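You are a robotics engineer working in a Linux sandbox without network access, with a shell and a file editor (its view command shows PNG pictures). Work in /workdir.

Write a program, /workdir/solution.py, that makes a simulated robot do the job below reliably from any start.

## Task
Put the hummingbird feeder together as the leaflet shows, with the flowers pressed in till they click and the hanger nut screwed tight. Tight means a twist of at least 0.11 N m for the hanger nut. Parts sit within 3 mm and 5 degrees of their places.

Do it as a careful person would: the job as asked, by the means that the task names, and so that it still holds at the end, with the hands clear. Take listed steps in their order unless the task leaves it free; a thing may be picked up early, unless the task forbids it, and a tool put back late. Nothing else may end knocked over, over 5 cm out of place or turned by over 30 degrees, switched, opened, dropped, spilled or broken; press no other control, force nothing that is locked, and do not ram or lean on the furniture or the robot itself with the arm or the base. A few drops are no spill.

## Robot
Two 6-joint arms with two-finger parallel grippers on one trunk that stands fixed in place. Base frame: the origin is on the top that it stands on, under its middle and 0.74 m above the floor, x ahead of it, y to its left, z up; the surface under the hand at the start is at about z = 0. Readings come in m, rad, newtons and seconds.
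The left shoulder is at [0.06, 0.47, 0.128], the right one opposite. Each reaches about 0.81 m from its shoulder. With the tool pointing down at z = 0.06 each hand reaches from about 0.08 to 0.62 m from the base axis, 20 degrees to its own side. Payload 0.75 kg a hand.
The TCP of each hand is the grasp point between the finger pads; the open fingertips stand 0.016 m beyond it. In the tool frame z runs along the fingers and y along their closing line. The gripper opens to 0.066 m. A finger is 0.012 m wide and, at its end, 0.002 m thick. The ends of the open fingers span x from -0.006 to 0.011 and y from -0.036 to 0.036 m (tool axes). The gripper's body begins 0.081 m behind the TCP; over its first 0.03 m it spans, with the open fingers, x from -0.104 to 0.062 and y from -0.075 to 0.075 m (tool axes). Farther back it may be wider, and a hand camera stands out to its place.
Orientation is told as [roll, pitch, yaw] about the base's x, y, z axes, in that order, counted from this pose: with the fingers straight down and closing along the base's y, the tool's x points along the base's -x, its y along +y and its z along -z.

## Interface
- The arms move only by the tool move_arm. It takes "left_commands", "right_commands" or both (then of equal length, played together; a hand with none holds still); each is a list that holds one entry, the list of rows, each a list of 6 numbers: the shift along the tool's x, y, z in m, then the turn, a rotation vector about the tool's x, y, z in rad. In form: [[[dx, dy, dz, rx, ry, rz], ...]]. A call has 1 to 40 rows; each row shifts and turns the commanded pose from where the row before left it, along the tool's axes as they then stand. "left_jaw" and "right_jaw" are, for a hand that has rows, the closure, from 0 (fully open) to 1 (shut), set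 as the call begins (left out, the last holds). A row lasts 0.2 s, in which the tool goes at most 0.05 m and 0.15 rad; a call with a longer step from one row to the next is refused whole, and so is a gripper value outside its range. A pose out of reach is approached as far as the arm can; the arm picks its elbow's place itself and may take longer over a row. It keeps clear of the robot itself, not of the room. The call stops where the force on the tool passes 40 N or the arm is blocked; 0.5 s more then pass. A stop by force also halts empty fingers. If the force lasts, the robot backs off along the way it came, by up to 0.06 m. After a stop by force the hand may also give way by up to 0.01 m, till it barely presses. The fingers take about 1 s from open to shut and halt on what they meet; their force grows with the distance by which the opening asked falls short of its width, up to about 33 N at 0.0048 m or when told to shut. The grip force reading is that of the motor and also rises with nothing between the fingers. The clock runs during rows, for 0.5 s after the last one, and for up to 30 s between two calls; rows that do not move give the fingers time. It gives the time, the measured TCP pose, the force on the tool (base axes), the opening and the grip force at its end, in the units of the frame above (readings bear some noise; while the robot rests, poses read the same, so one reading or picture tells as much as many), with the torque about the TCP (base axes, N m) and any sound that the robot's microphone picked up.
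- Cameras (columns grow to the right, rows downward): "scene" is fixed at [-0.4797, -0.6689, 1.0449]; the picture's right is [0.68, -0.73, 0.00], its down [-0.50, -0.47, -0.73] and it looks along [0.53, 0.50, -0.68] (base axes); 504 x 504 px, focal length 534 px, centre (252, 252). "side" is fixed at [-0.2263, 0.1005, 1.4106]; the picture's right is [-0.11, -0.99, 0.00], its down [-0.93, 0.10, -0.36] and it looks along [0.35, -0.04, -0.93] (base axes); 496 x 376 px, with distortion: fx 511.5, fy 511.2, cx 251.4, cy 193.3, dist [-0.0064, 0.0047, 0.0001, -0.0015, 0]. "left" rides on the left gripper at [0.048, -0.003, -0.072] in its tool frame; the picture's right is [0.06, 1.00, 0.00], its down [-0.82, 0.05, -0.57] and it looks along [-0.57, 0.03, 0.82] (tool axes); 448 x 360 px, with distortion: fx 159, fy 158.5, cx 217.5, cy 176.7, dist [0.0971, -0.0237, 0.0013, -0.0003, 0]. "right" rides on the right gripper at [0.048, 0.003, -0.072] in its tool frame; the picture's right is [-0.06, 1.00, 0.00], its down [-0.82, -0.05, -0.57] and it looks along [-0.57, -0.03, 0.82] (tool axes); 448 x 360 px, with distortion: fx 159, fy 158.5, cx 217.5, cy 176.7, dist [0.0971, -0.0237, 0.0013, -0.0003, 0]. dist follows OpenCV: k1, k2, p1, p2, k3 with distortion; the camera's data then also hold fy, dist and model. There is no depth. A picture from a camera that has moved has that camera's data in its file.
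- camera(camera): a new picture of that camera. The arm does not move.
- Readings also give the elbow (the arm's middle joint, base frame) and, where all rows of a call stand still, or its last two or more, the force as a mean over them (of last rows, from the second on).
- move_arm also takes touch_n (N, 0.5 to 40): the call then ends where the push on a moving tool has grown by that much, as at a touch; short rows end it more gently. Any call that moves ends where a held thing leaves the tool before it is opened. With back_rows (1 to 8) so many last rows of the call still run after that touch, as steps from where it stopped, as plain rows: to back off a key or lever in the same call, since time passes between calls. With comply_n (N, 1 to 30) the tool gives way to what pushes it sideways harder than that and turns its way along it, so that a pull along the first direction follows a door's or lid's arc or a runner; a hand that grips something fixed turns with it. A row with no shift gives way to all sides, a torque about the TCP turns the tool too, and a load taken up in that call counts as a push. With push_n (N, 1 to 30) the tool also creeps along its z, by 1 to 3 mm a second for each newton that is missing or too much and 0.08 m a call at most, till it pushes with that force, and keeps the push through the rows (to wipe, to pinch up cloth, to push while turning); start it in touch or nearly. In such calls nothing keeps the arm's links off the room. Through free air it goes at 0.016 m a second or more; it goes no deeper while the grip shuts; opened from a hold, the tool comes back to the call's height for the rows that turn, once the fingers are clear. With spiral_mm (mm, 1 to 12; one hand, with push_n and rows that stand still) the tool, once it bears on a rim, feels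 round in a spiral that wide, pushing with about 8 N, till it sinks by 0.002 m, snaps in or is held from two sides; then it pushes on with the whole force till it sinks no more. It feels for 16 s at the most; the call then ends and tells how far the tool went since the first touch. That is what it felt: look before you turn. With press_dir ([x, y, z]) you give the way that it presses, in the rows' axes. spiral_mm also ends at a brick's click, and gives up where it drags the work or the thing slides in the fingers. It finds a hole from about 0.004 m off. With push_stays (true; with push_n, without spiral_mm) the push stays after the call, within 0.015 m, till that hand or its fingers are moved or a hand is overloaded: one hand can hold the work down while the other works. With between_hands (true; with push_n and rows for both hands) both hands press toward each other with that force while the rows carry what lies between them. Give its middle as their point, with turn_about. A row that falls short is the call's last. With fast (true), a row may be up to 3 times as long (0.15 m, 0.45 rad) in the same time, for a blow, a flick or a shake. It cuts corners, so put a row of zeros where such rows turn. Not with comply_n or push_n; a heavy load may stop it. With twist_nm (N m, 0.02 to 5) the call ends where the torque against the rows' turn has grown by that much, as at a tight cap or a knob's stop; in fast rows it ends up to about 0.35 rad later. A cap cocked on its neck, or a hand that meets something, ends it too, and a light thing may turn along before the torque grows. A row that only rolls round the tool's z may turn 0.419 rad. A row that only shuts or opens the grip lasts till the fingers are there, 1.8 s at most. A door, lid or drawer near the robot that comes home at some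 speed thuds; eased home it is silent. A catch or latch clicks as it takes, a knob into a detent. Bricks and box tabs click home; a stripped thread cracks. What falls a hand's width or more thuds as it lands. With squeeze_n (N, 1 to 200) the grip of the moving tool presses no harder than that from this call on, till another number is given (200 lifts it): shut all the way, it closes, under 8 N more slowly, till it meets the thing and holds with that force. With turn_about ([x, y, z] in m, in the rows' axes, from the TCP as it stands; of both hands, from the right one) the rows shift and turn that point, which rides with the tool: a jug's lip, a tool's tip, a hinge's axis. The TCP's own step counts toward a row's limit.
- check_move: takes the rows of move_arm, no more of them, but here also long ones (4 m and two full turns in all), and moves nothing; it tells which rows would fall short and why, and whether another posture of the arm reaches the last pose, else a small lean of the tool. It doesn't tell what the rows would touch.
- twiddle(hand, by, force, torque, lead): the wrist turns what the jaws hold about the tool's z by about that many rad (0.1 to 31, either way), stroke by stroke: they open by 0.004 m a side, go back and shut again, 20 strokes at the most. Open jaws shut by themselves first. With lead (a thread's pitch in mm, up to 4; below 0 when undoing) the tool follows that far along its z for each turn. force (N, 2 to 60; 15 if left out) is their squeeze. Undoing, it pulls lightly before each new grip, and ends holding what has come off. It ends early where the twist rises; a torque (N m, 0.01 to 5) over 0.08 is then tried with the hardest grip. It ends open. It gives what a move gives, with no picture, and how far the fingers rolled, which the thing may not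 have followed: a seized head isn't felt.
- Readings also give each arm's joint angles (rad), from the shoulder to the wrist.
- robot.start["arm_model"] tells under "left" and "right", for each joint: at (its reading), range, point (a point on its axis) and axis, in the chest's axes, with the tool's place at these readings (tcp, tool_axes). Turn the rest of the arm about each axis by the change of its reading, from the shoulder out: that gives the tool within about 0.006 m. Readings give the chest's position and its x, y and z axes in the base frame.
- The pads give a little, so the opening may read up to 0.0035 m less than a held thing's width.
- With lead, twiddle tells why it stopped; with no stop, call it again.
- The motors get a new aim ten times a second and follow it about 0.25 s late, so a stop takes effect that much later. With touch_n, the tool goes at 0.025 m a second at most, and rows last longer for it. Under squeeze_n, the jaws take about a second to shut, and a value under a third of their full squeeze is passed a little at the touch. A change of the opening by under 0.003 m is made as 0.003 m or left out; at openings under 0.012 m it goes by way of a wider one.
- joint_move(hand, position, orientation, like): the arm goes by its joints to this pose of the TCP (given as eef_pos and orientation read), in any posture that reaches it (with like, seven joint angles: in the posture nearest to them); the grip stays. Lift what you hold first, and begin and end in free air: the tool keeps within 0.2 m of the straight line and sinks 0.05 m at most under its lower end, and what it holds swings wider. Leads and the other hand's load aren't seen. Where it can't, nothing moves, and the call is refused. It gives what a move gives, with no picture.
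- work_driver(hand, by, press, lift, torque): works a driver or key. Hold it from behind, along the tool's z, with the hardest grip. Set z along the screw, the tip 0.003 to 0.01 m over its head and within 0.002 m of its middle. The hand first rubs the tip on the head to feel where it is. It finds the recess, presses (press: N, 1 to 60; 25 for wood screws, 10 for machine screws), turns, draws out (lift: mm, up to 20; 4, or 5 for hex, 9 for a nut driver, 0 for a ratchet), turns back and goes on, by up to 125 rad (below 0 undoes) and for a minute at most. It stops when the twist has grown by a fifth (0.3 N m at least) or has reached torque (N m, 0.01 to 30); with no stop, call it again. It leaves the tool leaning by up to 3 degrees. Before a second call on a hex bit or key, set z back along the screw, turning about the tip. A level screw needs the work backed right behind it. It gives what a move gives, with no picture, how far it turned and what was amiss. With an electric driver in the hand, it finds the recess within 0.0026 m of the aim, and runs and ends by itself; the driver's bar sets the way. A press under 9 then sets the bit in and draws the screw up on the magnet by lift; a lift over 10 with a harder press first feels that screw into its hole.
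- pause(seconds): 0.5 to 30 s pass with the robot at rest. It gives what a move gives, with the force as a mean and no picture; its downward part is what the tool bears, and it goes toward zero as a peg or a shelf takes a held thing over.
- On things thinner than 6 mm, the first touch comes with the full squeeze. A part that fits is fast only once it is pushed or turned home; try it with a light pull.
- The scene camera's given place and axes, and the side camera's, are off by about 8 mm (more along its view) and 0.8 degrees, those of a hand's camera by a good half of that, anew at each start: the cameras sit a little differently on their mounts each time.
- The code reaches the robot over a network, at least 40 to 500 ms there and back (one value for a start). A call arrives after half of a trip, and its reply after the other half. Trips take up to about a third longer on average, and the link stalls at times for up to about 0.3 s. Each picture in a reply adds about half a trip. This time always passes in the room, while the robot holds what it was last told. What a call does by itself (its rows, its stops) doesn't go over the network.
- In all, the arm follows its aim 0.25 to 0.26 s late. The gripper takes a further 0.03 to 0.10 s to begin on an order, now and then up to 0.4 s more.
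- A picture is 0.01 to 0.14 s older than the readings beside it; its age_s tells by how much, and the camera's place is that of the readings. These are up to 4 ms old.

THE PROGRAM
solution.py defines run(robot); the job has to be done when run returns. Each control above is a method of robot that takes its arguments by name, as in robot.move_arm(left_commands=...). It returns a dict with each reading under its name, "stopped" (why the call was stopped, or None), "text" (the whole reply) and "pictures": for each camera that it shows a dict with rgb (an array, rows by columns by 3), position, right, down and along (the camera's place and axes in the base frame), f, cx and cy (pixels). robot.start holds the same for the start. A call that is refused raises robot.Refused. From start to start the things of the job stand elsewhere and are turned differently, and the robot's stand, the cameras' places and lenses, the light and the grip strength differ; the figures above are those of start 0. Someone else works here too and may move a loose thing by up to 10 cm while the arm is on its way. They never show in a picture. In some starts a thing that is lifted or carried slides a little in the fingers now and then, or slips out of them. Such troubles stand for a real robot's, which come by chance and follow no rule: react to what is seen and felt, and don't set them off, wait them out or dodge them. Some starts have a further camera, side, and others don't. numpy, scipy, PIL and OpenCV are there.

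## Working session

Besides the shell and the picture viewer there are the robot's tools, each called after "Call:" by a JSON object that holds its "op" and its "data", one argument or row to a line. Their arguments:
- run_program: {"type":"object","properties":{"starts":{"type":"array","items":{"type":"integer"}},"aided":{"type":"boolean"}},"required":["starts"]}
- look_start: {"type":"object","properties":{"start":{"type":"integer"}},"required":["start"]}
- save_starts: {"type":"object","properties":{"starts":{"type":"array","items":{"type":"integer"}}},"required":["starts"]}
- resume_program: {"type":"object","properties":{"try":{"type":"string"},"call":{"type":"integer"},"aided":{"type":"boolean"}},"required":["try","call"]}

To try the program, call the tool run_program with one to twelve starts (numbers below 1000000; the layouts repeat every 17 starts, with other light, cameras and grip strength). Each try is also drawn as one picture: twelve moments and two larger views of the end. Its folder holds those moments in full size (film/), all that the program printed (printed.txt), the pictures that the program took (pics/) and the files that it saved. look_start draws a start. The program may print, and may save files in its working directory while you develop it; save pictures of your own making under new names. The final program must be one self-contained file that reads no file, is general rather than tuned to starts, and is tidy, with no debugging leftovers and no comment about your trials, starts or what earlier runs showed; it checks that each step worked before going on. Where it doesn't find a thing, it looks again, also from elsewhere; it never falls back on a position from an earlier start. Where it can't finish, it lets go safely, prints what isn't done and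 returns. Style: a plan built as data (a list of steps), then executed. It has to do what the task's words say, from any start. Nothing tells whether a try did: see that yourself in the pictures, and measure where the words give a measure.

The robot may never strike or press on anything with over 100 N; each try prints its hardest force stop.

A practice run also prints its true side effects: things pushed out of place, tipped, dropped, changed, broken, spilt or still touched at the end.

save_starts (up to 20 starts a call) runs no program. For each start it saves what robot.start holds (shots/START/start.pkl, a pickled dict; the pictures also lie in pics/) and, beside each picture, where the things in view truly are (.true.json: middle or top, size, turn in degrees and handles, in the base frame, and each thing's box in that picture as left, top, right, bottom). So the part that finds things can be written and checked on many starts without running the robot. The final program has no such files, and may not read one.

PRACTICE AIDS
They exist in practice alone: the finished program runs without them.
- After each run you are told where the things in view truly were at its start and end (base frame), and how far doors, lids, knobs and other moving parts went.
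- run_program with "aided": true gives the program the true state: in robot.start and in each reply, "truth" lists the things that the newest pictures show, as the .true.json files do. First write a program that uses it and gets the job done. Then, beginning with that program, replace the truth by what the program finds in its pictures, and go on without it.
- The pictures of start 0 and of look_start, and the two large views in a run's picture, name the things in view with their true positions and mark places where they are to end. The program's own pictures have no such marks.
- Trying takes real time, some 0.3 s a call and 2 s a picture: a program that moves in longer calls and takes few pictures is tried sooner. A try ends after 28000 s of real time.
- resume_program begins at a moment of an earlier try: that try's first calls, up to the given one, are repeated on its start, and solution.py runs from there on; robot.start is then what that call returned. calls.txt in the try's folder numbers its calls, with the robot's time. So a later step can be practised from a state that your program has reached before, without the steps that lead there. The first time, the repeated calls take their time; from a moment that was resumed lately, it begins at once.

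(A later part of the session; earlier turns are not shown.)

```bash
cd /workdir/dev; cat src/85_job.py
```

```text
# ---------------------------------------------------------------- handling the parts

SPOTS = level_grid([-0.004] * 2, [0.0042] * 2, 0.0005).reshape(-1, 3)
WRIST_TURN = 2.8
TIGHTENING = 0.16  # N m over the twist of the running nut


def tight(rises):
    return (rises[-4:] > TIGHTENING).sum() >= 2


def next_peck(misses):
    """The offset at which a hole is likeliest to be hit, after misses at some others."""
    def catch(spots):
        return np.exp(-(cdist(SPOTS[:, :2], spots[:, :2]) / 0.0015) ** 2)

    chance = np.exp(-(np.linalg.norm(SPOTS, axis=1) / 0.0024) ** 2) * (1 - 0.85 * catch(misses)).prod(1)
    return SPOTS[(chance @ catch(SPOTS)).argmax()]


class Job:
    """The two arms at work on the feeder."""

    def __init__(self, robot):
        self.robot, self.world = robot, World(robot.start)
        self.arms = {hand: Arm(robot, self.world, hand) for hand in HANDS}

    def other(self, arm):
        return next(a for a in self.arms.values() if a is not arm)

    def park(self, arm):
        if np.abs(arm.q - PARKED * mirror(arm.hand)).max() > 0.1:
            arm.travel(PARKED * mirror(arm.hand))

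    # Looking

    def look_round(self):
        """Finds the parts, the leaflet and the rack, and learns the arms' errors on the way."""
        world, shots, views = self.world, [], []
        for arm in self.arms.values():
            world.observe(arm.rig, self.robot.start['pictures'][arm.hand])
            arm.line(shifted(arm.tool, np.array([-0.03, 0, max(0.28 - pos(arm.tool)[2], 0.01)])), 0.03)
        for arm in self.arms.values():
            self.park(arm)
        for arm in self.arms.values():
            for q in survey_joints(arm.rig):
                arm.steer(between(arm.q, q, 0.06))
                shots.append((arm.rig, arm.snap()))
                world.observe(*shots[-1])
            arm.steer(between(arm.q, PARKED * mirror(arm.hand), 0.06))
        for rig, data in shots:
            picture = world.observe(rig, data)
            views.append((rig.camera(), picture))
        for arm in self.arms.values():
            arm.take(arm.reply)
        find_fixtures(world, views)

    def views(self, point, far, count):
        """Looks at a point from several sides, one after another."""
        world, taken = self.world, []
        options = [(arm, q) for arm in self.arms.values() for q in view_joints(Space(world, arm.rig, parked=True), point, far)]
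        for _ in range(min(count, len(options))):
            def cost(option):
                arm, q = option
                way = unit(pos(arm.rig.chain(q)[2] @ arm.rig.eye()) - point)
                alike = max((way @ seen for seen in taken), default=0)
                return np.linalg.norm((q - arm.q) * JOINT_LEVERS) + 4 * max(alike - 0.5, 0)

            arm, q = min(options, key=cost)
            self.look_from(arm, q)
            taken.append(unit(pos(arm.rig.camera()) - point))
            yield arm

    def look_from(self, arm, q):
        self.park(self.other(arm))
        arm.travel(q)
        arm.look()

    def search(self, thing):
        """Looks for a part, one view after another: where it was last, at patches of its colour, all over the table."""
        world, visited = self.world, []
        last = [thing.place()] if thing.known else []
        arms = sorted(self.arms.values(), key=lambda arm: sum(np.linalg.norm(arm.rig.shoulder - place) for place in last))
        lookouts = [(arm, q) for arm in arms for q in survey_joints(arm.rig)]
        while lookouts:
            places = [place for place in last + world.hints[thing.kind][::-1]
                      if all(np.linalg.norm(place - seen) > 0.05 for seen in visited)]
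            if places and len(visited) < 5:
                visited.append(places[0])
                yield from self.views(places[0], 0.24, 2 + (len(visited) == 1))
                continue
            arm, q = lookouts.pop(0)
            if Space(world, arm.rig, parked=True).clearance(q, arm.balls()) > 0.015:
                self.look_from(arm, q)
                yield arm

    def find(self, thing):
        if not thing.sure and not any(thing.sure for _ in self.search(thing)):
            raise Setback(f"the {thing.kind} isn't to be seen")

    def study(self, thing):
        """Judges from close by how a loose part lies; true if that came off."""
        for arm in self.views(thing.place(), 0.2, 2):
            self.world.recheck(arm.rig, arm.picture, thing)
            if thing.judged_from < 0.28:
                return True
        return False

    # Taking and letting go

    def approach(self, thing, seat):
        """Brings a hand before a part and looks at it; gives the arm, its grasp and the seat that it can serve."""
        target, seen_by, blind = seat, None, 0
        for _ in range(8):
            if not thing.sure:
                self.find(thing)
                target, seen_by = seat, None
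            _, hand, T = best_pick(self.world, thing, seat)
            if hand:
                target = seat
            elif target is not seat:
                _, hand, T = best_pick(self.world, thing, target)
            if not hand and thing.holder is None and thing.kind != 'basin':
                if thing.judged_from > 0.28 and self.study(thing):
                    continue
                target = best_stopover(self.world, thing, seat)
                _, hand, T = best_pick(self.world, thing, target)
            if not hand:
                break
            arm = self.arms[hand]
            if arm is seen_by and arm.near(backed(T), 0.02, 0.25):
                return arm, T, target
            self.park(self.other(arm))
            opening = widest_opening(Space(self.world, arm.rig, [thing]), thing.kind, T)
            arm.travel(arm.rig.joints_for(backed(T)), jaw=1 - opening / FULL_OPENING)
            picture = arm.look()
            if thing.kind != 'basin':
                self.world.recheck(arm.rig, picture, thing)
                blind += thing.match is None
                thing.misses = int(thing.match is None and blind < 3)
                if thing.misses:
                    arm.rig.shun()
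            seen_by = arm
        raise Setback(f"the {thing.kind} can't be got at")

    def grip(self, thing, seat):
        """Closes a hand on a part; gives the arm and the seat to go to."""
        arm, T, target = self.approach(thing, seat)
        arm.open(widest_opening(Space(self.world, arm.rig, [thing]), thing.kind, T))
        arm.line(backed(T, 0.015))
        arm.settle(backed(T, 0.015), 2 * MM, PAD, tries=6)
        arm.line(T, 0.006)
        arm.settle(T, 1.2 * MM, PAD, tries=4)
        arm.shut()
        if not arm.filled(thing.kind):
            self.let_go(arm, thing)
            arm.look()
            raise Setback(f"the {thing.kind} wasn't gripped")
        local = inv(arm.tool) @ thing.world()
        local = shifted(local, -apply(local, UP * FITS[thing.kind].grip) * [0, 1, 0])
        jolt = spread([1.5 * MM, 1.5 * MM, 0.8 * MM], [0.02, 0.02, 0.15], rot(arm.tool).T)
        self.world.put(thing, arm.rig, arm.tool @ local, pivoted(jolt, pos(local) - PAD))
        return arm, target

    def check_hold(self, arm, thing):
        """Sees how a part sits in the fingers."""
        arm.look()
        if not arm.filled(thing.kind):
            raise Setback(f'the {thing.kind} slipped out of the fingers')

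    def lift(self, arm, thing):
        """Raises a part off the table, or off the rod."""
        height = max(LIFT, (ROD_TOP + 0.015 - thing.floor()) * on_rod(self.world, thing))
        arm.line(shifted(arm.tool, UP * height), 0.01)
        self.check_hold(arm, thing)

    def let_go(self, arm, thing):
        arm.open(opening_for(thing.kind))
        arm.line(backed(arm.tool), 0.012)

    def put_down(self, arm, thing, frame):
        """Lowers a part on to the table and leaves it there."""
        T = frame @ inv(thing.local)
        arm.line(shifted(T, UP * 0.008), 0.008)
        arm.settle(shifted(T, UP * 0.008), MM, PAD)
        arm.line(shifted(T, -UP * 0.003), 0.003, free=False)
        R = thing.shape.settled(rot(frame))
        self.world.put(thing, None, thing.shape.resting(thing.place(), R), table_spread(thing.shape, R, 0.003, 0.1))
        self.let_go(arm, thing)
        self.world.recheck(arm.rig, arm.look(), thing)

    # Carrying

    def best_frame(self, arm, thing, seat):
        """The best of a seat's frames for the part as it is held."""
        tools = seat.frames @ inv(thing.local)
        merit = seat.rate(Space(self.world, arm.rig, [thing]), thing.kind, tools, margin=0.3)
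        merit -= arm.rig.effort(arm.rig.joints_for(shifted(tools, UP * seat.rise)))
        if thing.kind == 'cover' and seat.final:
            merit[np.arange(len(merit)) % (len(SPINS) // 5) > 0] -= 2.5
        if not np.isfinite(merit).any():
            raise Setback(f"the {thing.kind} can't be put in its place as it is held")
        return seat.frames[merit.argmax()]

    def sight(self, arm, thing, above):
        """Looks at the feeder past the part in the hand, from as near a pose of the tool as will do; true if it is seen."""
        rig, basin = arm.rig, self.world['basin']
        hidden = 1 - np.uint8(arm.picture.blocked)
        blank(hidden, rig.lens, apply(inv(rig.eye()) @ thing.local, thing.shape.hull))
        shifts = np.array([far * heading(spin) + UP * up for far in (0.03, 0.06, 0.1, 0.15, 0.2, 0.25)
                           for spin in SPINS[::2] for up in (-0.08, -0.04, 0.01, 0.06)])
        tools = shifted(above, shifts)
        uv = rig.lens.project(apply(inv(tools @ rig.eye()) @ basin.world(), basin.shape.hull[basin.shape.hull[:, 2] < 0.03][::3]))
        share = (rig.lens.inside(uv, 12) * sample(hidden, uv)).mean(1)
        q = rig.joints_for(tools)
        merit = np.minimum(share, 0.8) - 2 * np.linalg.norm(shifts, axis=1) - 0.5 * rig.distaste(q)
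        merit[~in_range(q, 0.05) | (Space(self.world, rig).clearance(q, arm.balls()) < 0.02)] = -np.inf
        if np.isfinite(merit).any():
            arm.travel(q[merit.argmax()])
        self.check_hold(arm, thing)
        seen = any(part.match for part in basin.with_riders(self.world) if part.big)
        if not seen:
            rig.shun()
        return seen

    def carry(self, arm, thing, seat):
        """Brings a part over its seat, after a look at the feeder; gives the part's pose in the seat."""
        sighted, there = not seat.final, False
        for _ in range(7):
            frame = self.best_frame(arm, thing, seat_of(self.world, thing.kind) if seat.final else seat)
            above = shifted(frame, UP * seat.rise) @ inv(thing.local)
            if not sighted:
                sighted = self.sight(arm, thing, above)
            elif there and arm.near(above, 0.012, 0.15):
                return frame
            else:
                arm.travel(arm.rig.joints_for(above))
                self.check_hold(arm, thing)
                there = True
        raise Setback(f"the {thing.kind} doesn't come over its place")

    def move_feeder(self, shift):
        """Lifts the feeder a little by its rod, and shifts or turns it."""
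        basin = self.world['basin']
        arm, _ = self.grip(basin, shift)
        start = basin.world()
        motions = shift.motions(pos(start), easing(max(np.linalg.norm(shift.by) / 0.008, abs(shift.spin) / 0.07)))
        lifted = shifted(arm.tool, UP * shift.rise)
        arm.line(lifted, 0.004)
        arm.steer(arm.rig.joints_for(motions @ lifted))
        self.check_hold(arm, basin)
        self.put_down(arm, basin, basin.shape.resting(basin.place(), rot(squared(basin))))

    def bring(self, thing):
        """Brings a part over its seat on the feeder, if need be by way of the table; gives the arm."""
        for _ in range(7):
            self.find(thing)
            self.find(self.world['basin'])
            shift = best_shift(self.world, thing, EASY if thing.kind == 'flower' else 0)
            if shift:
                self.move_feeder(shift)
                continue
            arm, seat = self.grip(thing, seat_of(self.world, thing.kind))
            self.lift(arm, thing)
            frame = self.carry(arm, thing, seat)
            if seat.final:
                return arm
            self.put_down(arm, thing, frame)
        raise Setback(f"the {thing.kind} doesn't get to the feeder")

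    # Fitting

    def over_seat(self, thing):
        """Where the mouth of a held part is from where it will be in the seat under it."""
        mouth = UP * FITS[thing.kind].mouth
        return apply(thing.world(), mouth) - apply(seat_under(self.world, thing), mouth)

    def tool_over_seat(self, thing, offset):
        return shifted(seat_under(self.world, thing), offset) @ inv(thing.local)

    def peck(self, arm, thing, offset, depth):
        """Lowers a part gently through some offset from its seat; true if it gets down to a depth under that."""
        level = self.tool_over_seat(thing, offset)
        arm.line(shifted(level, UP * 0.006), 0.006)
        through = arm.sink(level, apply(thing.local, UP * FITS[thing.kind].mouth), depth)
        if not arm.filled(thing.kind):
            raise Setback(f'the {thing.kind} slipped out of the fingers')
        return through

    def enter(self, arm, thing, rim):
        """Feels a part past a rim at some height over its seat: it pecks here and there, and looks again now and then."""
        misses, depth = np.zeros((0, 3)), min(0.006, rim - 0.003)
        for count in range(1, 13):
            level = max(misses[:, 2].max(), rim - 0.0025) if len(misses) else rim
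            if self.peck(arm, thing, next_peck(misses) + UP * level, depth) or 'snap' in arm.sounds:
                return
            misses = np.r_[misses, [self.over_seat(thing)]]
            if count % 3 == 0:
                arm.line(shifted(arm.tool, UP * 0.008), 0.006)
                before = self.over_seat(thing)
                self.check_hold(arm, thing)
                misses += self.over_seat(thing) - before
                if tilt_of(thing.world()) > 12 * DEG:
                    break
        raise Setback(f"the {thing.kind} doesn't go in")

    def descend(self, arm, thing):
        """Takes a part down into its seat, a little at a time so that it can't press hard on the way."""
        def height():
            return self.over_seat(thing)[2]

        arm.sounds = ''
        for rim in [rim for rim in rims(thing.kind) if rim < height() + 0.004] + [0.0]:
            for stop in np.arange(rim + 0.009, height() - 0.008, 0.02)[::-1]:
                arm.line(self.tool_over_seat(thing, UP * stop), 0.008, free=False)
                if height() > stop + 0.007:
                    self.enter(arm, thing, height())
            if rim:
                self.enter(arm, thing, rim)
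        arm.sink(self.tool_over_seat(thing, 0), apply(thing.local, UP * FITS[thing.kind].mouth), 0.001)

    def leave(self, arm, thing, holder):
        """Leaves a part in its seat, and looks at it there."""
        seat = seat_under(self.world, thing)
        if thing.done:
            self.world.put(thing, holder, seat, spread(0.3 * MM, [0.004, 0.004, 0.1]))
        else:
            T = pose(np.r_[pos(seat)[:2], pos(thing.world())[2]], rot(squared(thing)))
            self.world.put(thing, holder, T, spread([0.8 * MM, 0.8 * MM, 2.5 * MM], [0.02, 0.02, 0.05]))
        self.let_go(arm, thing)
        arm.look()

    def stack(self, kind):
        """Slides a part down the rod."""
        thing = self.world[kind]
        arm = self.bring(thing)
        self.descend(arm, thing)
        self.leave(arm, thing, self.world['basin'])
        thing.done = seated(thing)

    def push_home(self, arm, point):
        """Presses ever harder till there is a click."""
        q, at = arm.q.copy(), apply(arm.tool, point)
        for force in (7, 12, 17, 22, 28):
            if 'snap' in arm.sounds or not arm.press(force, point, q) or np.linalg.norm((apply(arm.tool, point) - at)[:2]) > 0.004:
                break
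        arm.press(0, point)
        return 'snap' in arm.sounds

    def poke(self, flower):
        """Presses a flower that sits loose in its hole with the shut fingertips."""
        arm, T, _ = self.approach(flower, Seat(spun(flower.world()), 0.027))
        tip = min(FINGER_ENDS, key=lambda end: apply(T, end)[2])
        T = pose(apply(flower.world(), UP * flower.shape.height) - rot(T) @ tip, rot(T))
        arm.shut()
        arm.sounds = ''
        arm.line(shifted(T, UP * 0.006))
        arm.settle(shifted(T, UP * 0.006), MM, tip)
        arm.line(shifted(T, -UP * 0.004), 0.003, free=False)
        flower.done = self.push_home(arm, tip)
        arm.line(backed(shifted(T, UP * 0.008)))
        arm.look()

    def plant(self):
        """Presses one more flower into the cover."""
        world, cover = self.world, self.world['cover']
        flower = min((t for t in world.all_of('flower') if not t.done),
                     key=lambda t: 0.3 * t.tries + (np.linalg.norm(t.place() - cover.place()) + (not t.sure) * 0.2 if t.known else 0.9))
        flower.tries += 1
        if flower.sure and seated(flower):
            return self.poke(flower)
        if flower.holder is cover:
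            world.release(flower)
        arm = self.bring(flower)
        self.descend(arm, flower)
        flower.done = self.push_home(arm, pos(flower.local))
        self.leave(arm, flower, cover)

    def make_room(self):
        """Moves the feeder to where a hand can turn the nut from straight above."""
        self.find(self.world['basin'])
        shift = best_shift(self.world, self.world['nut'], EASY)
        if shift:
            self.move_feeder(shift)

    def sound(self, arm, nut):
        """Touches the rod's tip with the nut's face, beside the bore, and takes the nut's height in the hand from that."""
        rim = FITS['nut'].plug
        if self.peck(arm, nut, arm.tool[:3, 1] * 0.0065 + UP * (rim + 0.002), 0.008):
            raise Setback("the rod's tip isn't where it was seen")
        nut.local = inv(arm.tool) @ shifted(nut.world(), UP * (rim - self.over_seat(nut)[2]))
        arm.line(shifted(arm.tool, UP * 0.006), 0.006)

    def stroke(self, arm, nut, twists):
        """Takes the nut afresh and turns it as far as the wrist goes, in small steps near its seat; true once it is tight."""
        pad = PAD * [0, 1, 1]
        arm.open(opening_for('nut'))
        arm.roll(-WRIST_TURN - arm.aim[5])
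        arm.look()
        R = swing(axis_of(arm.tool), -UP) @ rot(arm.tool)
        arm.settle(pose(apply(nut.world(), UP * FITS['nut'].grip) - R @ pad, R), MM, pad, tries=4)
        arm.shut()
        if not arm.filled('nut'):
            raise Setback("the nut wasn't gripped")
        arm.press(5, pad)
        rises = np.zeros(1)
        while arm.aim[5] < WRIST_TURN - 0.05 and not tight(rises):
            step = min(0.08 if rises[-1] > 0.07 else 1.4 if pos(nut.local)[2] > NUT_HOME + 0.0025 else 0.28, WRIST_TURN - arm.aim[5])
            twists.append(arm.roll(step))
            rises = np.array(twists) - np.percentile(twists, 35)
            nut.local = shifted(nut.local, -UP * min(step * PITCH / (2 * np.pi), max(pos(nut.local)[2] - NUT_HOME, 0)))
        arm.press(0, pad)
        return tight(rises)

    def screw(self):
        """Sets the nut on the rod and turns it down till it is tight."""
        world, nut = self.world, self.world['nut']
        if nut.holder is None:
            arm = self.bring(nut)
            self.sound(arm, nut)
            self.descend(arm, nut)
            arm.press(0, PAD)
            world.put(nut, world['basin'], seat_under(world, nut), spread([0.3 * MM, 0.3 * MM, 0.5 * MM], 0.005))
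        else:
            arm, T, _ = self.approach(nut, seat_of(world, 'nut'))
            arm.line(T, 0.008)
        twists = []
        nut.done = any(self.stroke(arm, nut, twists) for _ in range(12))
        self.let_go(arm, nut)
        arm.look()

    # Setbacks and checks

    def start_afresh(self):
        for arm in self.arms.values():
            arm.rig.shunned.clear()

    def recover(self):
        """Frees the hands after a setback: a part still held is set down, one that has slipped is taken for lost."""
        for arm in self.arms.values():
            thing = arm.load
            arm.rig.shun()
            if thing and not arm.filled(thing.kind):
                self.world.lose(thing, landings(self.world, thing))
            elif thing and thing.kind == 'basin':
                self.put_down(arm, thing, thing.shape.resting(thing.place(), rot(squared(thing))))
            elif thing:
                self.lift(arm, thing)
                self.put_down(arm, thing, self.carry(arm, thing, spare_seat(self.world, thing)))
            if Space(self.world, arm.rig).clearance(arm.q, arm.balls()) < 0.01 or thing and thing.misses:
                arm.open(min(max(arm.rig.opening + 0.012, opening_for(thing.kind) if thing else 0), FULL_OPENING))
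                arm.line(backed(arm.tool))

    def inspect(self):
        """Looks at the finished feeder from two sides, and takes the hands away."""
        list(self.views(self.world['basin'].place(), 0.26, 2))
        self.clear_hands()

    def clear_hands(self):
        for arm in self.arms.values():
            self.park(arm)

    def planted(self):
        return sum(flower.done for flower in self.world.all_of('flower'))
```

```bash
cd /workdir/dev; cat src/80_grasps.py src/90_plan.py
```

```text
# ---------------------------------------------------------------- choosing grasps

SPINS, LEANS = np.arange(30) * 12 * DEG, np.arange(-30, 30) * 6 * DEG
STAND_OFF, LIFT = 0.045, 0.045
ROD_TOP, THREAD = SHAPES['basin'].height, 0.018
NUT_HOME, PITCH = 0.182, 0.001
EASY = 2.45


@dataclass
class Fit:
    """How a part is gripped and fitted, in m along its axis: the height of the grip, of its seat and of its bore's
    mouth, and how deep it plugs into the part below. In degrees: the hand's leans from that axis, and the tilt at
    which the part is set down halfway when it has to be turned over."""
    grip: float
    width: float
    seat: float = 0.0
    mouth: float = 0.0
    plug: float = 0.0
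    leans: tuple = (-56, 48)
    halfway: float = 90


FITS = {
    'basin': Fit(0.187, 0.005),
    'cover': Fit(0.023, 0.056, seat=0.0199, mouth=0.0073, plug=0.0073, leans=(-50, 50)),
    'flower': Fit(0.0215, 0.0255, seat=0.0009, plug=0.012, leans=(-120, 120), halfway=84),
    'tube': Fit(0.062, 0.05, seat=0.0315, plug=0.015),
    'stopper': Fit(0.012, 0.054, seat=0.1092, plug=0.0075, halfway=78),
    'shade': Fit(0.033, 0.0273, seat=0.119, mouth=0.007, leans=(-50, 50)),
    'moat': Fit(0.012, 0.0435, seat=0.16),
    'nut': Fit(0.01, 0.0277, seat=0.1878, plug=0.007, leans=(-1, 1)),
}


def tilt_of(T):
    return angle_between(axis_of(T), UP)


def squared(thing):
    """A loose part's pose, as upright or upside down as it is meant, or else with its y level."""
    T, tilt = thing.world(), tilt_of(thing.world())
    if np.sin(tilt) > 0.4:
        return pose(pos(T), turn(2, azimuth(axis_of(T))) @ turn(1, tilt))
    return pose(pos(T), swing(axis_of(T), UP * np.sign(np.cos(tilt))) @ rot(T))


def gripping(kind, frames, covered=0.0):
    """The tool's poses, by frame of the part and by lean from its axis; the fingertips stay off what it lies on,
    and above the height up to which it is covered."""
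    R = rot(frames)[:, None] @ tool_axes(0, LEANS)
    tools = pose(apply(frames, UP * FITS[kind].grip)[:, None] - R @ (PAD * [kind != 'nut', 1, 1]), R)
    lowest = apply(tools, FINGER_ENDS)[..., 2].min(-1)
    floor = apply(frames, SHAPES[kind].hull)[..., 2].min(-1) + covered
    floor += np.where(floor > 0.01, 0.0028, 0.0015)
    return shifted(tools, UP * np.maximum(floor[:, None] - lowest, 0)[..., None])


def spun(T):
    return T @ pose(R=turn(2, SPINS))


def backed(T, by=STAND_OFF):
    return T @ pose(-UP * by)


def opening_for(kind, play=0.012):
    return min(FITS[kind].width + play, FULL_OPENING)


def widest_opening(space, kind, T):
    """How far the fingers can open for a part on their way to a pose."""
    path = np.array([backed(T, by) for by in (0, 0.015, 0.03)])
    openings = [opening_for(kind, play) for play in (0.022, 0.017)]
    return next((wide for wide in openings if space.room(path, finger_balls(wide), table=False).min() > 0.004), opening_for(kind))


def rate(space, tools, heights, opening, usable=True, margin=1.0):
    """How good tool poses are to come down to from these heights and to back out of: up to 3, or -inf if they won't do.
    A camera under the fingers sees the work edge on, which counts against a pose."""
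    pitch = np.arctan2(tools[..., 2, 0], -tools[..., 2, 2])
    usable = usable & (np.abs(tools[..., 2, 1]) < 0.35 - 0.2 * margin) & (np.abs(pitch) < (68 - 11 * margin) * DEG)
    merit = np.full(usable.shape, -np.inf)
    T = tools[usable]
    path = np.stack([backed(T), T] + [shifted(T, UP * height) for height in heights], 1)
    q = space.rig.joints_for(path)
    reached = in_range(q, 0.04 * margin - 0.01).all(1) & (np.abs(np.diff(q, axis=1)) < 1.2).all((1, 2))
    usable[usable], q, path = reached, q[reached], path[reached]
    if len(q):
        body, fingers = space.arm_room(q).min(1), space.room(path, finger_balls(opening), table=False).min(1)
        ease = ramp(np.minimum(q - JOINT_LOW, JOINT_HIGH - q).min(1), 0, [0.3, 0.3, 0.4, 0.2, 0.5, 0.2]).prod(-1)
        merit[usable] = np.where((body > 0.006 * margin) & (fingers > 0.004 * margin),
                                 ramp(body, 0, 0.02) ** 0.5 + ramp(fingers, 0, 0.014) ** 0.5 + ease ** 0.5, -np.inf)
    return merit - 0.6 * ramp(-pitch, 0, 50 * DEG)


@dataclass
class Seat:
    """Poses in which a part may be let go, and how far above them it starts to come down."""
    frames: np.ndarray
    rise: float
    final: bool = True

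    def rate(self, space, kind, tools, usable=True, margin=1.0):
        heights = np.linspace(0, self.rise, 2 + int(self.rise / 0.035))[1:]
        return rate(space, tools, heights, opening_for(kind), usable, margin)

    def merits(self, world, rig, thing):
        """The merits of putting a part here, by the spin and the lean of its grasp; the cover keeps its turn to the basin."""
        low, high = np.array(FITS[thing.kind].leans) * DEG
        merit = self.rate(Space(world, rig, [thing], parked=True), thing.kind, gripping(thing.kind, self.frames),
                          (LEANS > low) & (LEANS < high) | (not self.final))
        period = len(SPINS) // 5 if thing.kind == 'cover' and self.final else 1
        return np.tile(merit.reshape(-1, period, len(LEANS)).max(0), (len(SPINS) // period, 1))


@dataclass
class Shift:
    """A move of the whole feeder, hung from its rod: a shift over the table and a turn."""
    by: np.ndarray
    spin: float
    rise = 0.02

    def motions(self, centre, shares):
        return pose(centre + shares * self.by, turn(2, shares[:, 0] * self.spin)) @ pose(-centre)

    def merits(self, world, rig, basin):
        motions = self.motions(basin.place(), np.linspace(0, 1, 7)[:, None])
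        tools = motions[:, None, None] @ gripping('basin', spun(squared(basin)), basin.covered(world))
        smooth = (np.abs(np.diff(rig.joints_for(tools), axis=0)) < 0.9).all((0, -1))
        space = Space(world, rig, basin.with_riders(world), parked=True)
        room = space.room(motions @ basin.world(), filling(basin.shape), table=False)
        free = room.min() > min(room[0] - 0.002, 0.015)
        return rate(space, tools, [self.rise], opening_for('basin'), smooth & free).min(0)


def pick_merits(world, rig, thing, frame):
    """The tool's poses for taking a part that lies in this frame, by spin and lean, and their merits."""
    tools = gripping(thing.kind, spun(frame), thing.covered(world))
    return tools, rate(Space(world, rig, [thing], parked=True), tools, [LIFT], opening_for(thing.kind))


def best_pick(world, thing, seat):
    """The merit, the hand and the tool's pose that take a part to a seat in one go, if any; near at hand is better."""
    best = (-np.inf, None, None)
    for hand, rig in world.rigs.items():
        tools, picks = pick_merits(world, rig, thing, squared(thing))
        if np.isfinite(picks).any():
            merit = picks + seat.merits(world, rig, thing) - rig.effort(rig.joints_for(backed(tools)))
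            if merit.max() > best[0]:
                best = merit.max(), hand, tools[np.unravel_index(merit.argmax(), merit.shape)]
    return best


def free_spots(world, thing, count=10):
    """Roomy places on the table, well apart from each other."""
    P = level_grid([0.1, -0.42], [0.52, 0.43], 0.02, 0.012).reshape(-1, 3)
    space = Space(world, world.rigs['left'], [thing], parked=True)
    room = np.minimum.reduce([space.gap(P + thing.shape.radius * side, table=False) for side in COMPASS])
    spots = []
    for k in np.argsort(-np.minimum(room, 0.05) + 0.05 * np.linalg.norm(P - [0.25, 0, 0], axis=1)):
        if room[k] > 0.018 and all(np.linalg.norm(P[k] - spot) > 0.07 for spot in spots):
            spots.append(P[k])
    return spots[:count]


def best_stopover(world, thing, seat):
    """The first of the fewest seats on the table by way of which a part gets turned upright and into the right hand."""
    shape, rigs = thing.shape, world.rigs.values()
    if not any(np.isfinite(pick_merits(world, rig, thing, squared(thing))[1]).any() for rig in rigs):
        raise Setback(f'the {thing.kind} has no room for the fingers')
    ways = [np.eye(3)]
    if tilt_of(thing.world()) > 25 * DEG:
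        ways += list(turn(2, SPINS[::5]) @ turn(1, FITS[thing.kind].halfway * DEG))
    stops = [(Seat(spun(shape.resting(spot, R)), LIFT, final=False), shape.resting(spot, shape.settled(R)))
             for spot in free_spots(world, thing) for R in ways]
    picks = np.array([[pick_merits(world, rig, thing, frame)[1].max(0) for rig in rigs] for frame in [squared(thing)] + [s[1] for s in stops]])
    puts = np.array([[end.merits(world, rig, thing).max(0) for rig in rigs] for end in [seat] + [s[0] for s in stops]])
    hop = (picks[:, None] + puts).max((2, 3)) - 8
    onward = hop[1:, 0]
    for _ in range(2):
        onward = np.maximum(onward, (hop[1:, 1:] + onward).max(1, initial=-np.inf))
    total = hop[0, 1:] + onward
    if not np.isfinite(total).any():
        raise Setback(f'no grasp takes the {thing.kind} to its place')
    return stops[total.argmax()][0]


def seat_of(world, kind):
    """Where a part goes on the feeder."""
    if kind == 'flower':
        cover = world['cover'].world()
        holes = [cover @ pose(np.r_[hole * MM, FITS[kind].seat]) for hole in fivefold(48)]
        taken = [pos(flower.world()) for flower in world.all_of(kind) if flower.holder is world['cover']]
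        return Seat(np.concatenate([spun(T) for T in holes if all(np.linalg.norm(pos(T) - p) > 0.02 for p in taken)]), 0.027)
    height = FITS[kind].seat
    return Seat(spun(world['basin'].world() @ pose(UP * height, turn(2, -FIFTH / 4))), ROD_TOP + 0.012 - height)


def seat_under(world, thing):
    """The pose that a held part will have in the seat that it hangs over."""
    frames, T = seat_of(world, thing.kind).frames, thing.world()
    return frames[np.argmin(np.linalg.norm((pos(frames) - pos(T))[:, :2], axis=1) - 0.01 * frames[:, :3, 0] @ T[:3, 0])]


def rims(kind):
    """The heights over its seat at which a part can catch on its way down: the rod's tip and shoulder, and the last rim."""
    fit = FITS[kind]
    rod = [ROD_TOP - fit.mouth - fit.seat - less for less in (0, THREAD)] if kind not in ('flower', 'tube', 'nut') else []
    return rod + [fit.plug] * (fit.plug > 0)


def seated(thing):
    """Whether a part is down in its seat, by what was felt and seen of it."""
    seat = NUT_HOME if thing.kind == 'nut' else FITS[thing.kind].seat
    return isinstance(thing.holder, Thing) and abs(pos(thing.local)[2] - seat) < 0.0035 and tilt_of(thing.local) < 6 * DEG


def on_rod(world, thing):
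    return np.linalg.norm((pos(thing.world()) - pos(world['basin'].world()))[:2]) < 0.012 and thing.kind not in ('basin', 'flower')


def landings(world, thing):
    """The holders and the poses on them in which a part that has slipped may have stayed on the feeder."""
    holder = world['cover' if thing.kind == 'flower' else 'basin']
    if thing is holder or np.linalg.norm((thing.place() - holder.place())[:2]) > 0.1:
        return []
    seats = inv(holder.world()) @ seat_of(world, thing.kind).frames[::len(SPINS)]
    return [(holder, shifted(seat, UP * height)) for seat in seats for height in [0] + rims(thing.kind)[-2:]]


def spare_seat(world, thing):
    """Places on the table for a part that is held, upright or as it hangs."""
    ways = [np.eye(3), rot(squared(thing))]
    return Seat(np.array([thing.shape.resting(spot, turn(2, spin) @ R) for R in ways for spot in free_spots(world, thing, 5)
                          for spin in SPINS[::2]]), LIFT, final=False)


def view_joints(space, point, far):
    """Free joint angles from which a hand's camera sees a point, at about a distance, over its fingers."""
    rig = space.rig
    R = np.concatenate([tool_axes(SPINS[::2], pitch * DEG) for pitch in (-20, 5, 30)])
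    q = rig.joints_for(pose(point - R @ apply(rig.eye(), unit(np.array([0, -0.35, 1])) * far), R))
    q = q[in_range(q, 0.08)]
    return q[space.clearance(q, finger_balls(FULL_OPENING)) > 0.025]


def best_shift(world, thing, enough):
    """A move of the feeder that makes a part and its seat easy to reach, unless their merit is enough as it stands."""
    basin, at, rigs = world['basin'], world['basin'].local, world.rigs.values()

    def ease(shift):
        basin.local = shift.motions(pos(at), np.ones((1, 1)))[0] @ at
        picks = np.array([pick_merits(world, rig, thing, squared(thing))[1].max() for rig in rigs])
        puts = np.array([seat_of(world, thing.kind).merits(world, rig, thing).max() for rig in rigs])
        basin.local = at
        return (puts - np.clip(2.5 - picks, 0, 0.7) * (thing.kind != 'nut')).max() if np.isfinite(picks).any() else -np.inf

    now = ease(Shift(np.zeros(3), 0))
    if now > enough:
        return None
    shifts = [Shift(np.zeros(3), spin * DEG) for spin in (72, -72, 105, -105, 40, -40) if thing.kind == 'flower']
    shifts += [Shift(far * heading(way), 0) for far in (0.025, 0.045, 0.07, 0.1, 0.14) for way in np.arange(2, 11) * 30 * DEG]
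    best = max(now + 0.2, 0), None
    for shift in shifts:
        merit = ease(shift)
        if merit > best[0] and best_pick(world, basin, shift)[0] > 3.3:
            best = merit, shift
            if merit > EASY + 0.1 * (thing.kind == 'nut'):
                break
    return best[1]
# ---------------------------------------------------------------- the plan

@dataclass
class Step:
    """Something to do, and a test of whether it is done; with no test, it is done once it has gone through."""
    name: str
    do: Callable
    done: Callable = None
    tries: int = 6
    needed: bool = True


def stacking(kind, name):
    return Step(name, lambda job: job.stack(kind), lambda job: job.world[kind].done)


PLAN = [
    Step('find the parts', Job.look_round, tries=2),
    stacking('cover', 'put the cover on the basin'),
    *[Step(f'press in flower {k} of 5', Job.plant, lambda job, k=k: job.planted() >= k) for k in range(1, 6)],
    stacking('tube', 'put the tube into the collar'),
    stacking('stopper', 'put the stopper into the tube'),
    stacking('shade', 'put the rain shade on'),
    Step('move the feeder within reach from above', Job.make_room, tries=2, needed=False),
    stacking('moat', 'put the ant moat on'),
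    Step('screw the hanger nut tight', Job.screw, lambda job: job.world['nut'].done),
    Step('look the feeder over', Job.inspect, tries=2, needed=False),
]


def attempt(action, *arguments):
    """Whether an action goes through without a setback."""
    try:
        action(*arguments)
    except Setback as setback:
        print(f'Setback: {setback}')
        return False
    return True


def carry_out(job, step):
    job.start_afresh()
    for _ in range(step.tries):
        through = attempt(step.do, job)
        if not through:
            any(attempt(job.recover) for _ in range(3))
        if step.done(job) if step.done else through:
            return True
    return False


def run(robot):
    job = Job(robot)
    for k, step in enumerate(PLAN):
        if not carry_out(job, step) and step.needed:
            attempt(job.clear_hands)
            print('Not done:', '; '.join(left.name for left in PLAN[k:] if left.needed))
            return
    astray = [thing.kind for thing in job.world.things if thing.kind != 'basin' and not seated(thing)]
    print(f'Not seen in place: {", ".join(astray)}' if astray else 'The feeder is put together.')
```

```bash
cd /workdir/dev; cat src/50_world.py
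```

```text
# ---------------------------------------------------------------- what is where

PART_KINDS = ['basin', 'cover', 'shade', 'stopper', 'moat', 'tube', 'nut'] + ['flower'] * 5
PAD = np.array([0.004, 0, 0.011])
STATES = 2 * 24 + 6 * len(PART_KINDS)
JOINT_PLAY = 0.0008


class Rig:
    """An arm as it truly stands: offsets and play of its joints, and how its camera and its base are seated."""

    def __init__(self, hand, start, first):
        self.hand, self.index = hand, np.arange(first, first + 24)
        self.shoulder = np.round(np.add(start['arm_model'][hand]['point'][1], start['chest position']), 3)
        self.offset, self.play, self.seat, self.base = np.zeros(6), np.zeros(6), pose(), pose(self.shoulder)
        self.lens = Lens(start['pictures'][hand])
        self.q, self.opening = read_joints(start, hand), start[hand + '_grip_width']
        self.mounts, self.shunned = [], []
        self.note_mount(read_tool(start, hand), told_pose(start['pictures'][hand]))

    def note_mount(self, tool, camera):
        self.mounts.append(inv(tool) @ camera)
        mounts = np.array(self.mounts)
        self.mount = pose(np.median(pos(mounts), 0), Rotation.from_matrix(rot(mounts)).mean().as_matrix())

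    def shun(self):
        """Notes that a try in the present posture came to nothing."""
        self.shunned.append(self.q.copy())

    def distaste(self, q):
        return sum(np.exp(-(((q - bad) * JOINT_LEVERS) ** 2).sum(-1) / 0.15 ** 2) for bad in self.shunned)

    def effort(self, q):
        """What counts against a posture: that it is far off, and that it was tried in vain."""
        return 0.5 * np.sqrt(np.linalg.norm((q - self.q) * JOINT_LEVERS, axis=-1)) + self.distaste(q)

    def read(self, tool):
        self.q = solve_joints(self.shoulder, tool, self.q)

    def chain(self, q):
        points, axes, T = linkage(np.zeros(3), q + self.offset)
        return apply(self.base, points), axes @ rot(self.base).T, self.base @ T

    def joints_for(self, T, like=None):
        """The joint readings at which the tool truly has these poses."""
        return solve_joints(np.zeros(3), inv(self.base) @ T, None if like is None else like + self.offset) - self.offset

    def world(self):
        return self.chain(self.q + self.play)[2]

    def eye(self):
        return self.seat @ self.mount

    def camera(self):
        return self.world() @ self.eye()

    def range_to(self, place):
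        return np.linalg.norm(place - pos(self.camera()))

    def jacobian(self, camera=False):
        points, axes, T = self.chain(self.q + self.play)
        J, joints = np.zeros((6, STATES)), twists(axes, points)
        J[:, self.index] = np.c_[joints, joints, nudges(T, pos(T @ self.seat)) * camera, nudges(pose(), pos(self.base))]
        return J

    def correct(self, x):
        self.offset, self.play = self.offset + x[:6], self.play + x[6:12]
        self.seat, self.base = nudged(self.seat, x[12:18]), nudged(self.base, x[18:])


class Thing:
    """A part. Its pose is relative to its holder: the table (None), a Rig, or the Thing that it is fitted to."""

    def __init__(self, kind, first):
        self.kind, self.shape, self.index = kind, SHAPES[kind], np.arange(first, first + 6)
        self.holder = self.local = self.match = None
        self.sightings = self.misses = self.tries = 0
        self.done, self.guesses, self.judged_from = False, [], np.inf

    @property
    def known(self):
        return self.local is not None

    @property
    def sure(self):
        return self.known and not self.misses

    @property
    def big(self):
        return self.shape.radius > 0.05

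    def frame(self):
        return pose() if self.holder is None else self.holder.world()

    def world(self):
        return self.frame() @ self.local

    def rides(self, other):
        return self.holder is other or isinstance(self.holder, Thing) and self.holder.rides(other)

    def with_riders(self, world):
        return [thing for thing in world.known() if thing is self or thing.rides(self)]

    def covered(self, world):
        """The height up to which other parts are stacked on this one."""
        return max((pos(t.local)[2] + t.shape.height + 0.003 for t in world.known() if t.holder is self), default=0.0)

    def place(self):
        return apply(self.world(), self.shape.middle)

    def floor(self):
        return apply(self.world(), self.shape.hull)[:, 2].min()

    def jacobian(self):
        J = np.zeros((6, STATES)) if self.holder is None else self.holder.jacobian()
        J[:, self.index] = nudges(self.frame(), pos(self.world()))
        return J

    def correct(self, x):
        if self.known:
            self.local = nudged(self.local, x)

    def slack(self):
        """Covariance of a small move that may have happened unseen."""
        if self.holder is None:
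            return table_spread(self.shape, rot(self.local), 0.03 if self.misses and self.kind == 'basin' else 0.003, 0.12)
        if isinstance(self.holder, Rig):
            return pivoted(spread([2 * MM, 1 * MM, 2 * MM], [0.03, 0.08, 0.03]), pos(self.local) - PAD)
        return spread([0.4 * MM, 0.4 * MM, 2 * MM], [0.01, 0.01, 0.1]) if not self.done else spread(0.2 * MM, [0.002, 0.002, 0.1])


def table_spread(shape, R, shift, spin):
    """Covariance for a part that rests on the table."""
    level = R[2, 2] > 0.98
    lean = 0.001 if level and shape.radius > 0.02 else 0.015 if level else 0.04
    return spread([shift, shift, 0.15 * MM if level else 0.6 * MM], [lean, lean, spin])


class World:
    """A Kalman filter over both arms' errors and all parts' poses."""

    def __init__(self, start):
        self.rigs = {hand: Rig(hand, start, 24 * k) for k, hand in enumerate(HANDS)}
        self.things = [Thing(kind, 48 + 6 * k) for k, kind in enumerate(PART_KINDS)]
        self.fixtures, self.hints = {}, {kind: [] for kind in SHAPES}
        rig = np.r_[[0.025, 0.015, 0.015, 0.065, 0.04, 0.04], [JOINT_PLAY] * 6, [0.0045] * 3, [0.008] * 3,
                    [0.009, 0.004, 0.003], [0.006] * 3]
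        self.P = np.diag(np.r_[rig, rig, np.zeros(STATES - 48)] ** 2)

    def all_of(self, kind):
        return [thing for thing in self.things if thing.kind == kind]

    def __getitem__(self, kind):
        return self.all_of(kind)[0]

    def known(self):
        return [thing for thing in self.things if thing.known]

    def reset(self, index, covariance):
        self.P[index], self.P[:, index] = 0, 0
        self.P[np.ix_(index, index)] = covariance

    def loosen(self, thing, covariance):
        self.P[np.ix_(thing.index, thing.index)] += covariance

    def put(self, thing, holder, T, covariance):
        """Gives a part a new holder and a new pose in the base frame."""
        thing.holder, thing.misses, thing.guesses = holder, 0, []
        thing.local = inv(thing.frame()) @ T
        self.reset(thing.index, covariance)

    def lose(self, thing, guesses):
        """Takes a part for lost under where it was; guesses are holders and poses on them where it may have landed."""
        T = thing.shape.resting(thing.place(), turn(2, azimuth(thing.world()[:3, 0])))
        self.put(thing, None, T, table_spread(thing.shape, rot(T), 0.004, 0.1))
        thing.misses, thing.guesses = 1, guesses

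    def release(self, thing):
        """Takes a part for lying loose where it is."""
        thing.local, thing.holder = thing.world(), None
        self.reset(thing.index, spread(2 * MM, 0.05))

    def relative(self, rig, thing):
        """A part's pose in a hand camera's frame, and how it changes with the filter's states."""
        camera, T = rig.camera(), thing.world()
        J = thing.jacobian() - rig.jacobian(camera=True)
        return inv(camera) @ T, np.r_[rot(camera).T @ (J[:3] + np.cross(J[3:].T, pos(T)).T), rot(camera).T @ J[3:]]

    def surprise(self, J, match):
        """How unlikely a match is by the filter's lights, as a squared number of deviations."""
        S = J @ self.P @ J.T + match.blur()
        x = S @ np.linalg.solve(match.H @ S + np.eye(6), match.g)
        return x @ np.linalg.solve(S, x) + (x - match.x) @ match.H @ (x - match.x)

    def update(self, J, H, g, blur):
        PJ = self.P @ J.T
        mix = np.linalg.inv(H @ (J @ PJ + blur) + np.eye(6))
        x = PJ @ mix @ g
        self.P -= PJ @ mix @ H @ PJ.T
        self.P = (self.P + self.P.T) / 2
        for item in list(self.rigs.values()) + self.things:
            item.correct(x[item.index])

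    def in_front(self, rig, but=None):
        """The other parts, as seen from a hand's camera."""
        back = inv(rig.camera())
        return [(thing.shape, back @ thing.world()) for thing in self.things if thing.sure and thing is not but]

    def observe(self, rig, data):
        """Takes in a hand camera's picture: follows the known parts, then looks for the others."""
        rig.read(told_pose(data) @ inv(rig.mount))
        rig.play = np.zeros(6)
        self.reset(rig.index[6:12], np.eye(6) * JOINT_PLAY ** 2)
        picture = Picture(data['rgb'], rig.lens, rig.camera())
        for thing in self.things:
            thing.match = None
        for thing in sorted(self.known(), key=lambda t: (t.misses, -min(t.sightings, 3))):
            self.follow(rig, picture, thing)
            if thing.match and rig.range_to(thing.place()) < 0.75 * thing.judged_from:
                self.recheck(rig, picture, thing)
        self.discover(rig, picture)
        return picture

    def follow(self, rig, picture, thing):
        guess, J = self.relative(rig, thing)
        centre = apply(guess, thing.shape.middle)
        far = np.linalg.norm(centre)
        if centre[2] < 0.35 * far - thing.shape.size or far > 0.33 + 7 * thing.shape.radius:
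            return
        basin, others = self['basin'], self.in_front(rig, thing)
        loose = [thing, basin] if thing.big and thing.holder is basin and basin.match is None else [thing]
        prior = J @ self.P @ J.T + sum(J[:, part.index] @ part.slack() @ J[:, part.index].T for part in loose)
        shape = SHINY_NUT if thing.kind == 'nut' and thing.holder is not None else thing.shape
        match = Match(picture, shape, guess, prior, others).fit()
        may_spin = thing.shape.five and not isinstance(thing.holder, Thing) and abs(axis_of(thing.world())[2]) > 0.9
        if may_spin and match.support > 0.4 and match.spin_support < 0.5:
            spin = match.spin()
            better = Match(picture, thing.shape, guess @ pose(R=turn(2, spin)), prior, others).fit()
            if better.spin_support > max(match.spin_support + 0.2, 0.5) and better.spun.sum() > 13:
                match, thing.local = better, thing.local @ pose(R=turn(2, spin))
                self.loosen(thing, spread(0, [0, 0, 0.2], rot(thing.local)))
        if match.support < 0.55:
            thing.misses += match.support < 0.4 and match.view > 0.6 and match.count > 14
            return
        if match.view < 0.25 and match.count < 40:
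            return
        if self.surprise(J, match) > 20:
            unmoved = Match(picture, shape, match.guess, J @ self.P @ J.T + match.blur(), others).fit()
            if match.support > unmoved.support + 0.12:
                for part in loose:
                    self.loosen(part, 4 * part.slack())
            else:
                match = unmoved
        self.accept(rig, thing, match, J)
        loose[-1].misses = 0

    def accept(self, rig, thing, match, J):
        doubt = max(1, self.surprise(J, match) / 8)
        self.update(J, match.H / doubt, match.g / doubt, match.blur() * doubt)
        thing.match, thing.misses = match, 0
        thing.sightings += 1

    def identify(self, rig, picture, shape, place, floor, others):
        """Tries the ways in which a part can lie on a level floor about a place; gives the best match."""
        camera = rig.camera()
        axes, matches = np.kron(np.eye(2), rot(camera).T), []

        def attempt(rest, yaw, about, shift, spin):
            R = turn(2, yaw) @ shape.rests[rest]
            prior = axes @ table_spread(shape, R, shift, spin) @ axes.T + spread(1.5 * MM, 0.015)
            match = Match(picture, shape, inv(camera) @ shape.resting(about, R, floor), prior + self.doubt(rig, place), others).fit()
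            match.merit = match.judged() * (1, 0.94, 0.92, 0.78)[rest] ** max(rig.range_to(place) / 0.15, 1)
            matches.append(match)
            return match

        lying = [rest for rest, R in enumerate(shape.rests) if abs(R[2, 2]) < 0.98]
        for rest, R in enumerate(shape.rests):
            if rest in lying:
                tried = [attempt(rest, yaw, place, 0.3 * shape.radius, 0.3) for yaw in np.arange(8) * np.pi / 4]
                for match in sorted(tried, key=lambda match: -match.merit)[:2]:
                    T = camera @ match.pose
                    attempt(lying[0], azimuth(axis_of(T)), apply(T, shape.middle), 0.15 * shape.radius, 0.2)
                continue
            first = attempt(rest, 0, place, 0.3 * shape.radius, 0.05)
            if shape.five and first.support > 0.25:
                T = camera @ first.pose
                yaw = azimuth((rot(T) @ turn(2, first.spin()))[:, 0]) - azimuth(R[:, 0])
                attempt(rest, yaw, apply(T, shape.middle), 0.1 * shape.radius, 0.1).merit *= 1.1
            if max(match.merit for match in matches) > 0.8:
                break
        return max(matches, key=lambda match: match.merit)

    def doubt(self, rig, place):
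        """Covariance that the arm's errors give to the table under a place, in the camera's frame."""
        camera, J = rig.camera(), rig.jacobian(camera=True)
        J = np.r_[J[:3] + np.cross(J[3:].T, place).T, J[3:]] * np.array([0, 0, 1, 1, 1, 0])[:, None]
        J = np.kron(np.eye(2), rot(camera).T) @ J
        return J @ self.P @ J.T

    def adopt(self, rig, thing, match):
        """Takes a match for a part that lies loose, whatever was known of it before."""
        if thing.kind == 'basin' and thing.known:
            match.renumber(inv(rig.camera()) @ thing.world())
        T = rig.camera() @ match.guess
        self.put(thing, None, T, table_spread(thing.shape, rot(T), 0.1, 0.5))
        thing.sightings, thing.judged_from = 0, rig.range_to(thing.place())
        self.accept(rig, thing, match, self.relative(rig, thing)[1])

    def recheck(self, rig, picture, thing):
        """Judges anew how a loose part lies."""
        if thing.holder is not None or thing.kind == 'basin':
            return
        match = self.identify(rig, picture, thing.shape, thing.place(), thing.floor(), self.in_front(rig, thing))
        if match.merit < 0.5:
            return
        thing.judged_from = rig.range_to(thing.place())
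        if thing.match is None or (angle_between(axis_of(match.pose), axis_of(thing.match.pose)) > 0.2
                                   and match.merit > thing.match.judged()):
            self.adopt(rig, thing, match)

    def try_guesses(self, rig, picture, thing):
        """Looks for a lost part at the places on the feeder where it may have landed."""
        camera, others, found = rig.camera(), self.in_front(rig, thing), []
        for holder, local in thing.guesses:
            prior = spread([2 * MM, 2 * MM, 3 * MM], [0.08, 0.08, 0.3], rot(camera).T)
            match = Match(picture, thing.shape, inv(camera) @ holder.world() @ local, prior, others).fit()
            if thing.shape.five and match.support > 0.3:
                match = Match(picture, thing.shape, match.pose @ pose(R=turn(2, match.spin())), prior, others).fit()
            found.append((match.judged(), holder, match))
        merit, holder, match = max(found, key=lambda item: item[0])
        if merit > 0.55:
            self.put(thing, holder, camera @ match.guess, spread([2 * MM, 2 * MM, 4 * MM], [0.1, 0.1, 0.3]))
            self.accept(rig, thing, match, self.relative(rig, thing)[1])

    def discover(self, rig, picture):
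        """Looks for parts that are unknown or were missed among the patches of colour that nothing explains."""
        for thing in self.things:
            if not thing.sure and thing.guesses:
                self.try_guesses(rig, picture, thing)
        for kind in dict.fromkeys(thing.kind for thing in self.things if not thing.sure and thing.holder is None):
            shape = SHAPES[kind]
            for place, floor in self.patches(rig, picture, shape):
                wanted = [thing for thing in self.all_of(kind) if not thing.sure and thing.holder is None]
                if not wanted or any(np.linalg.norm(t.place() - place) < 0.7 * shape.radius for t in self.all_of(kind) if t.sure):
                    continue
                match = self.identify(rig, picture, shape, place, floor, self.in_front(rig))
                self.hints[kind] = [hint for hint in self.hints[kind] if np.linalg.norm(hint - place) > 0.03]
                if match.merit > 0.55:
                    self.adopt(rig, min(wanted, key=lambda t: np.linalg.norm(t.place() - place) if t.known else 0.04), match)
                elif match.merit > 0.2:
                    self.hints[kind].append(place)

    def floors(self, shape):
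        """The levels on which a part may lie, from the top down, each with a test of whether a place is over it."""
        cover = self['cover']
        if cover.known and shape.radius < 0.025 and cover.holder is self['basin']:
            centre = apply(cover.world(), UP * PLATE)
            yield centre[2], lambda place: np.linalg.norm((place - centre)[:2]) < cover.shape.radius
        yield 0.0, on_table

    def patches(self, rig, picture, shape):
        """Places and floors under unexplained patches of a shape's colour and of about its size."""
        camera, lens = rig.camera(), rig.lens
        mask = ((picture.maps[shape.colour] > 0.4) & (picture.blocked == 0)).astype(np.uint8)
        for other, at in self.in_front(rig):
            if other.colour == shape.colour or {other.colour, shape.colour} in ({WHITE, CLEAR}, {YELLOW, BRASS}):
                blank(mask, lens, apply(at, other.hull[other.hull[:, 2] < 0.1]))
            if other.height > 0.1:
                blank(mask, lens, apply(at, np.concatenate([5 * MM * COMPASS + UP * z for z in np.arange(0.02, 0.21, 0.02)])))
        for name, fixture in self.fixtures.items():
            if name == 'leaflet' or shape.colour in (WHITE, CLEAR):
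                blank(mask, lens, apply(inv(camera), fixture.outline()))
        mask = cv2.morphologyEx(cv2.morphologyEx(mask, cv2.MORPH_CLOSE, disc(3)), cv2.MORPH_OPEN, disc(3))
        _, labels, stats, centres = cv2.connectedComponentsWithStats(mask)
        places = []
        for label in 1 + np.argsort(-stats[1:, 4])[:25]:
            area, level = stats[label, 4], min(shape.middle[2], 0.02) if shape.five else shape.middle[2]
            for floor, over in self.floors(shape):
                place = at_height(camera, lens.rays(centres[label]), floor + level)
                if over(place):
                    break
            if area < 25 or not over(place) or rig.range_to(place) > 0.35 + 6 * shape.radius:
                continue
            hull = apply(inv(camera), shape.hull[shape.hull[:, 2] < 0.1] + place - UP * level)
            share = area / cv2.contourArea(cv2.convexHull(np.float32(lens.project(hull))))
            if 0.25 < share < 1.8 and picture.toned(shape.colour, labels == label):
                places.append((place, floor))
        return places[:7]


def blank(mask, lens, points):
    """Clears what the hull of some points in the camera's frame covers of a mask."""
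    points = points[points[:, 2] > 0.2 * np.linalg.norm(points, axis=1)]
    if len(points) > 2:
        hull = cv2.convexHull(np.int32(np.round(lens.project(points))))
        cv2.fillConvexPoly(mask, hull, 0)
        cv2.polylines(mask, [hull], True, 0, 3)
```

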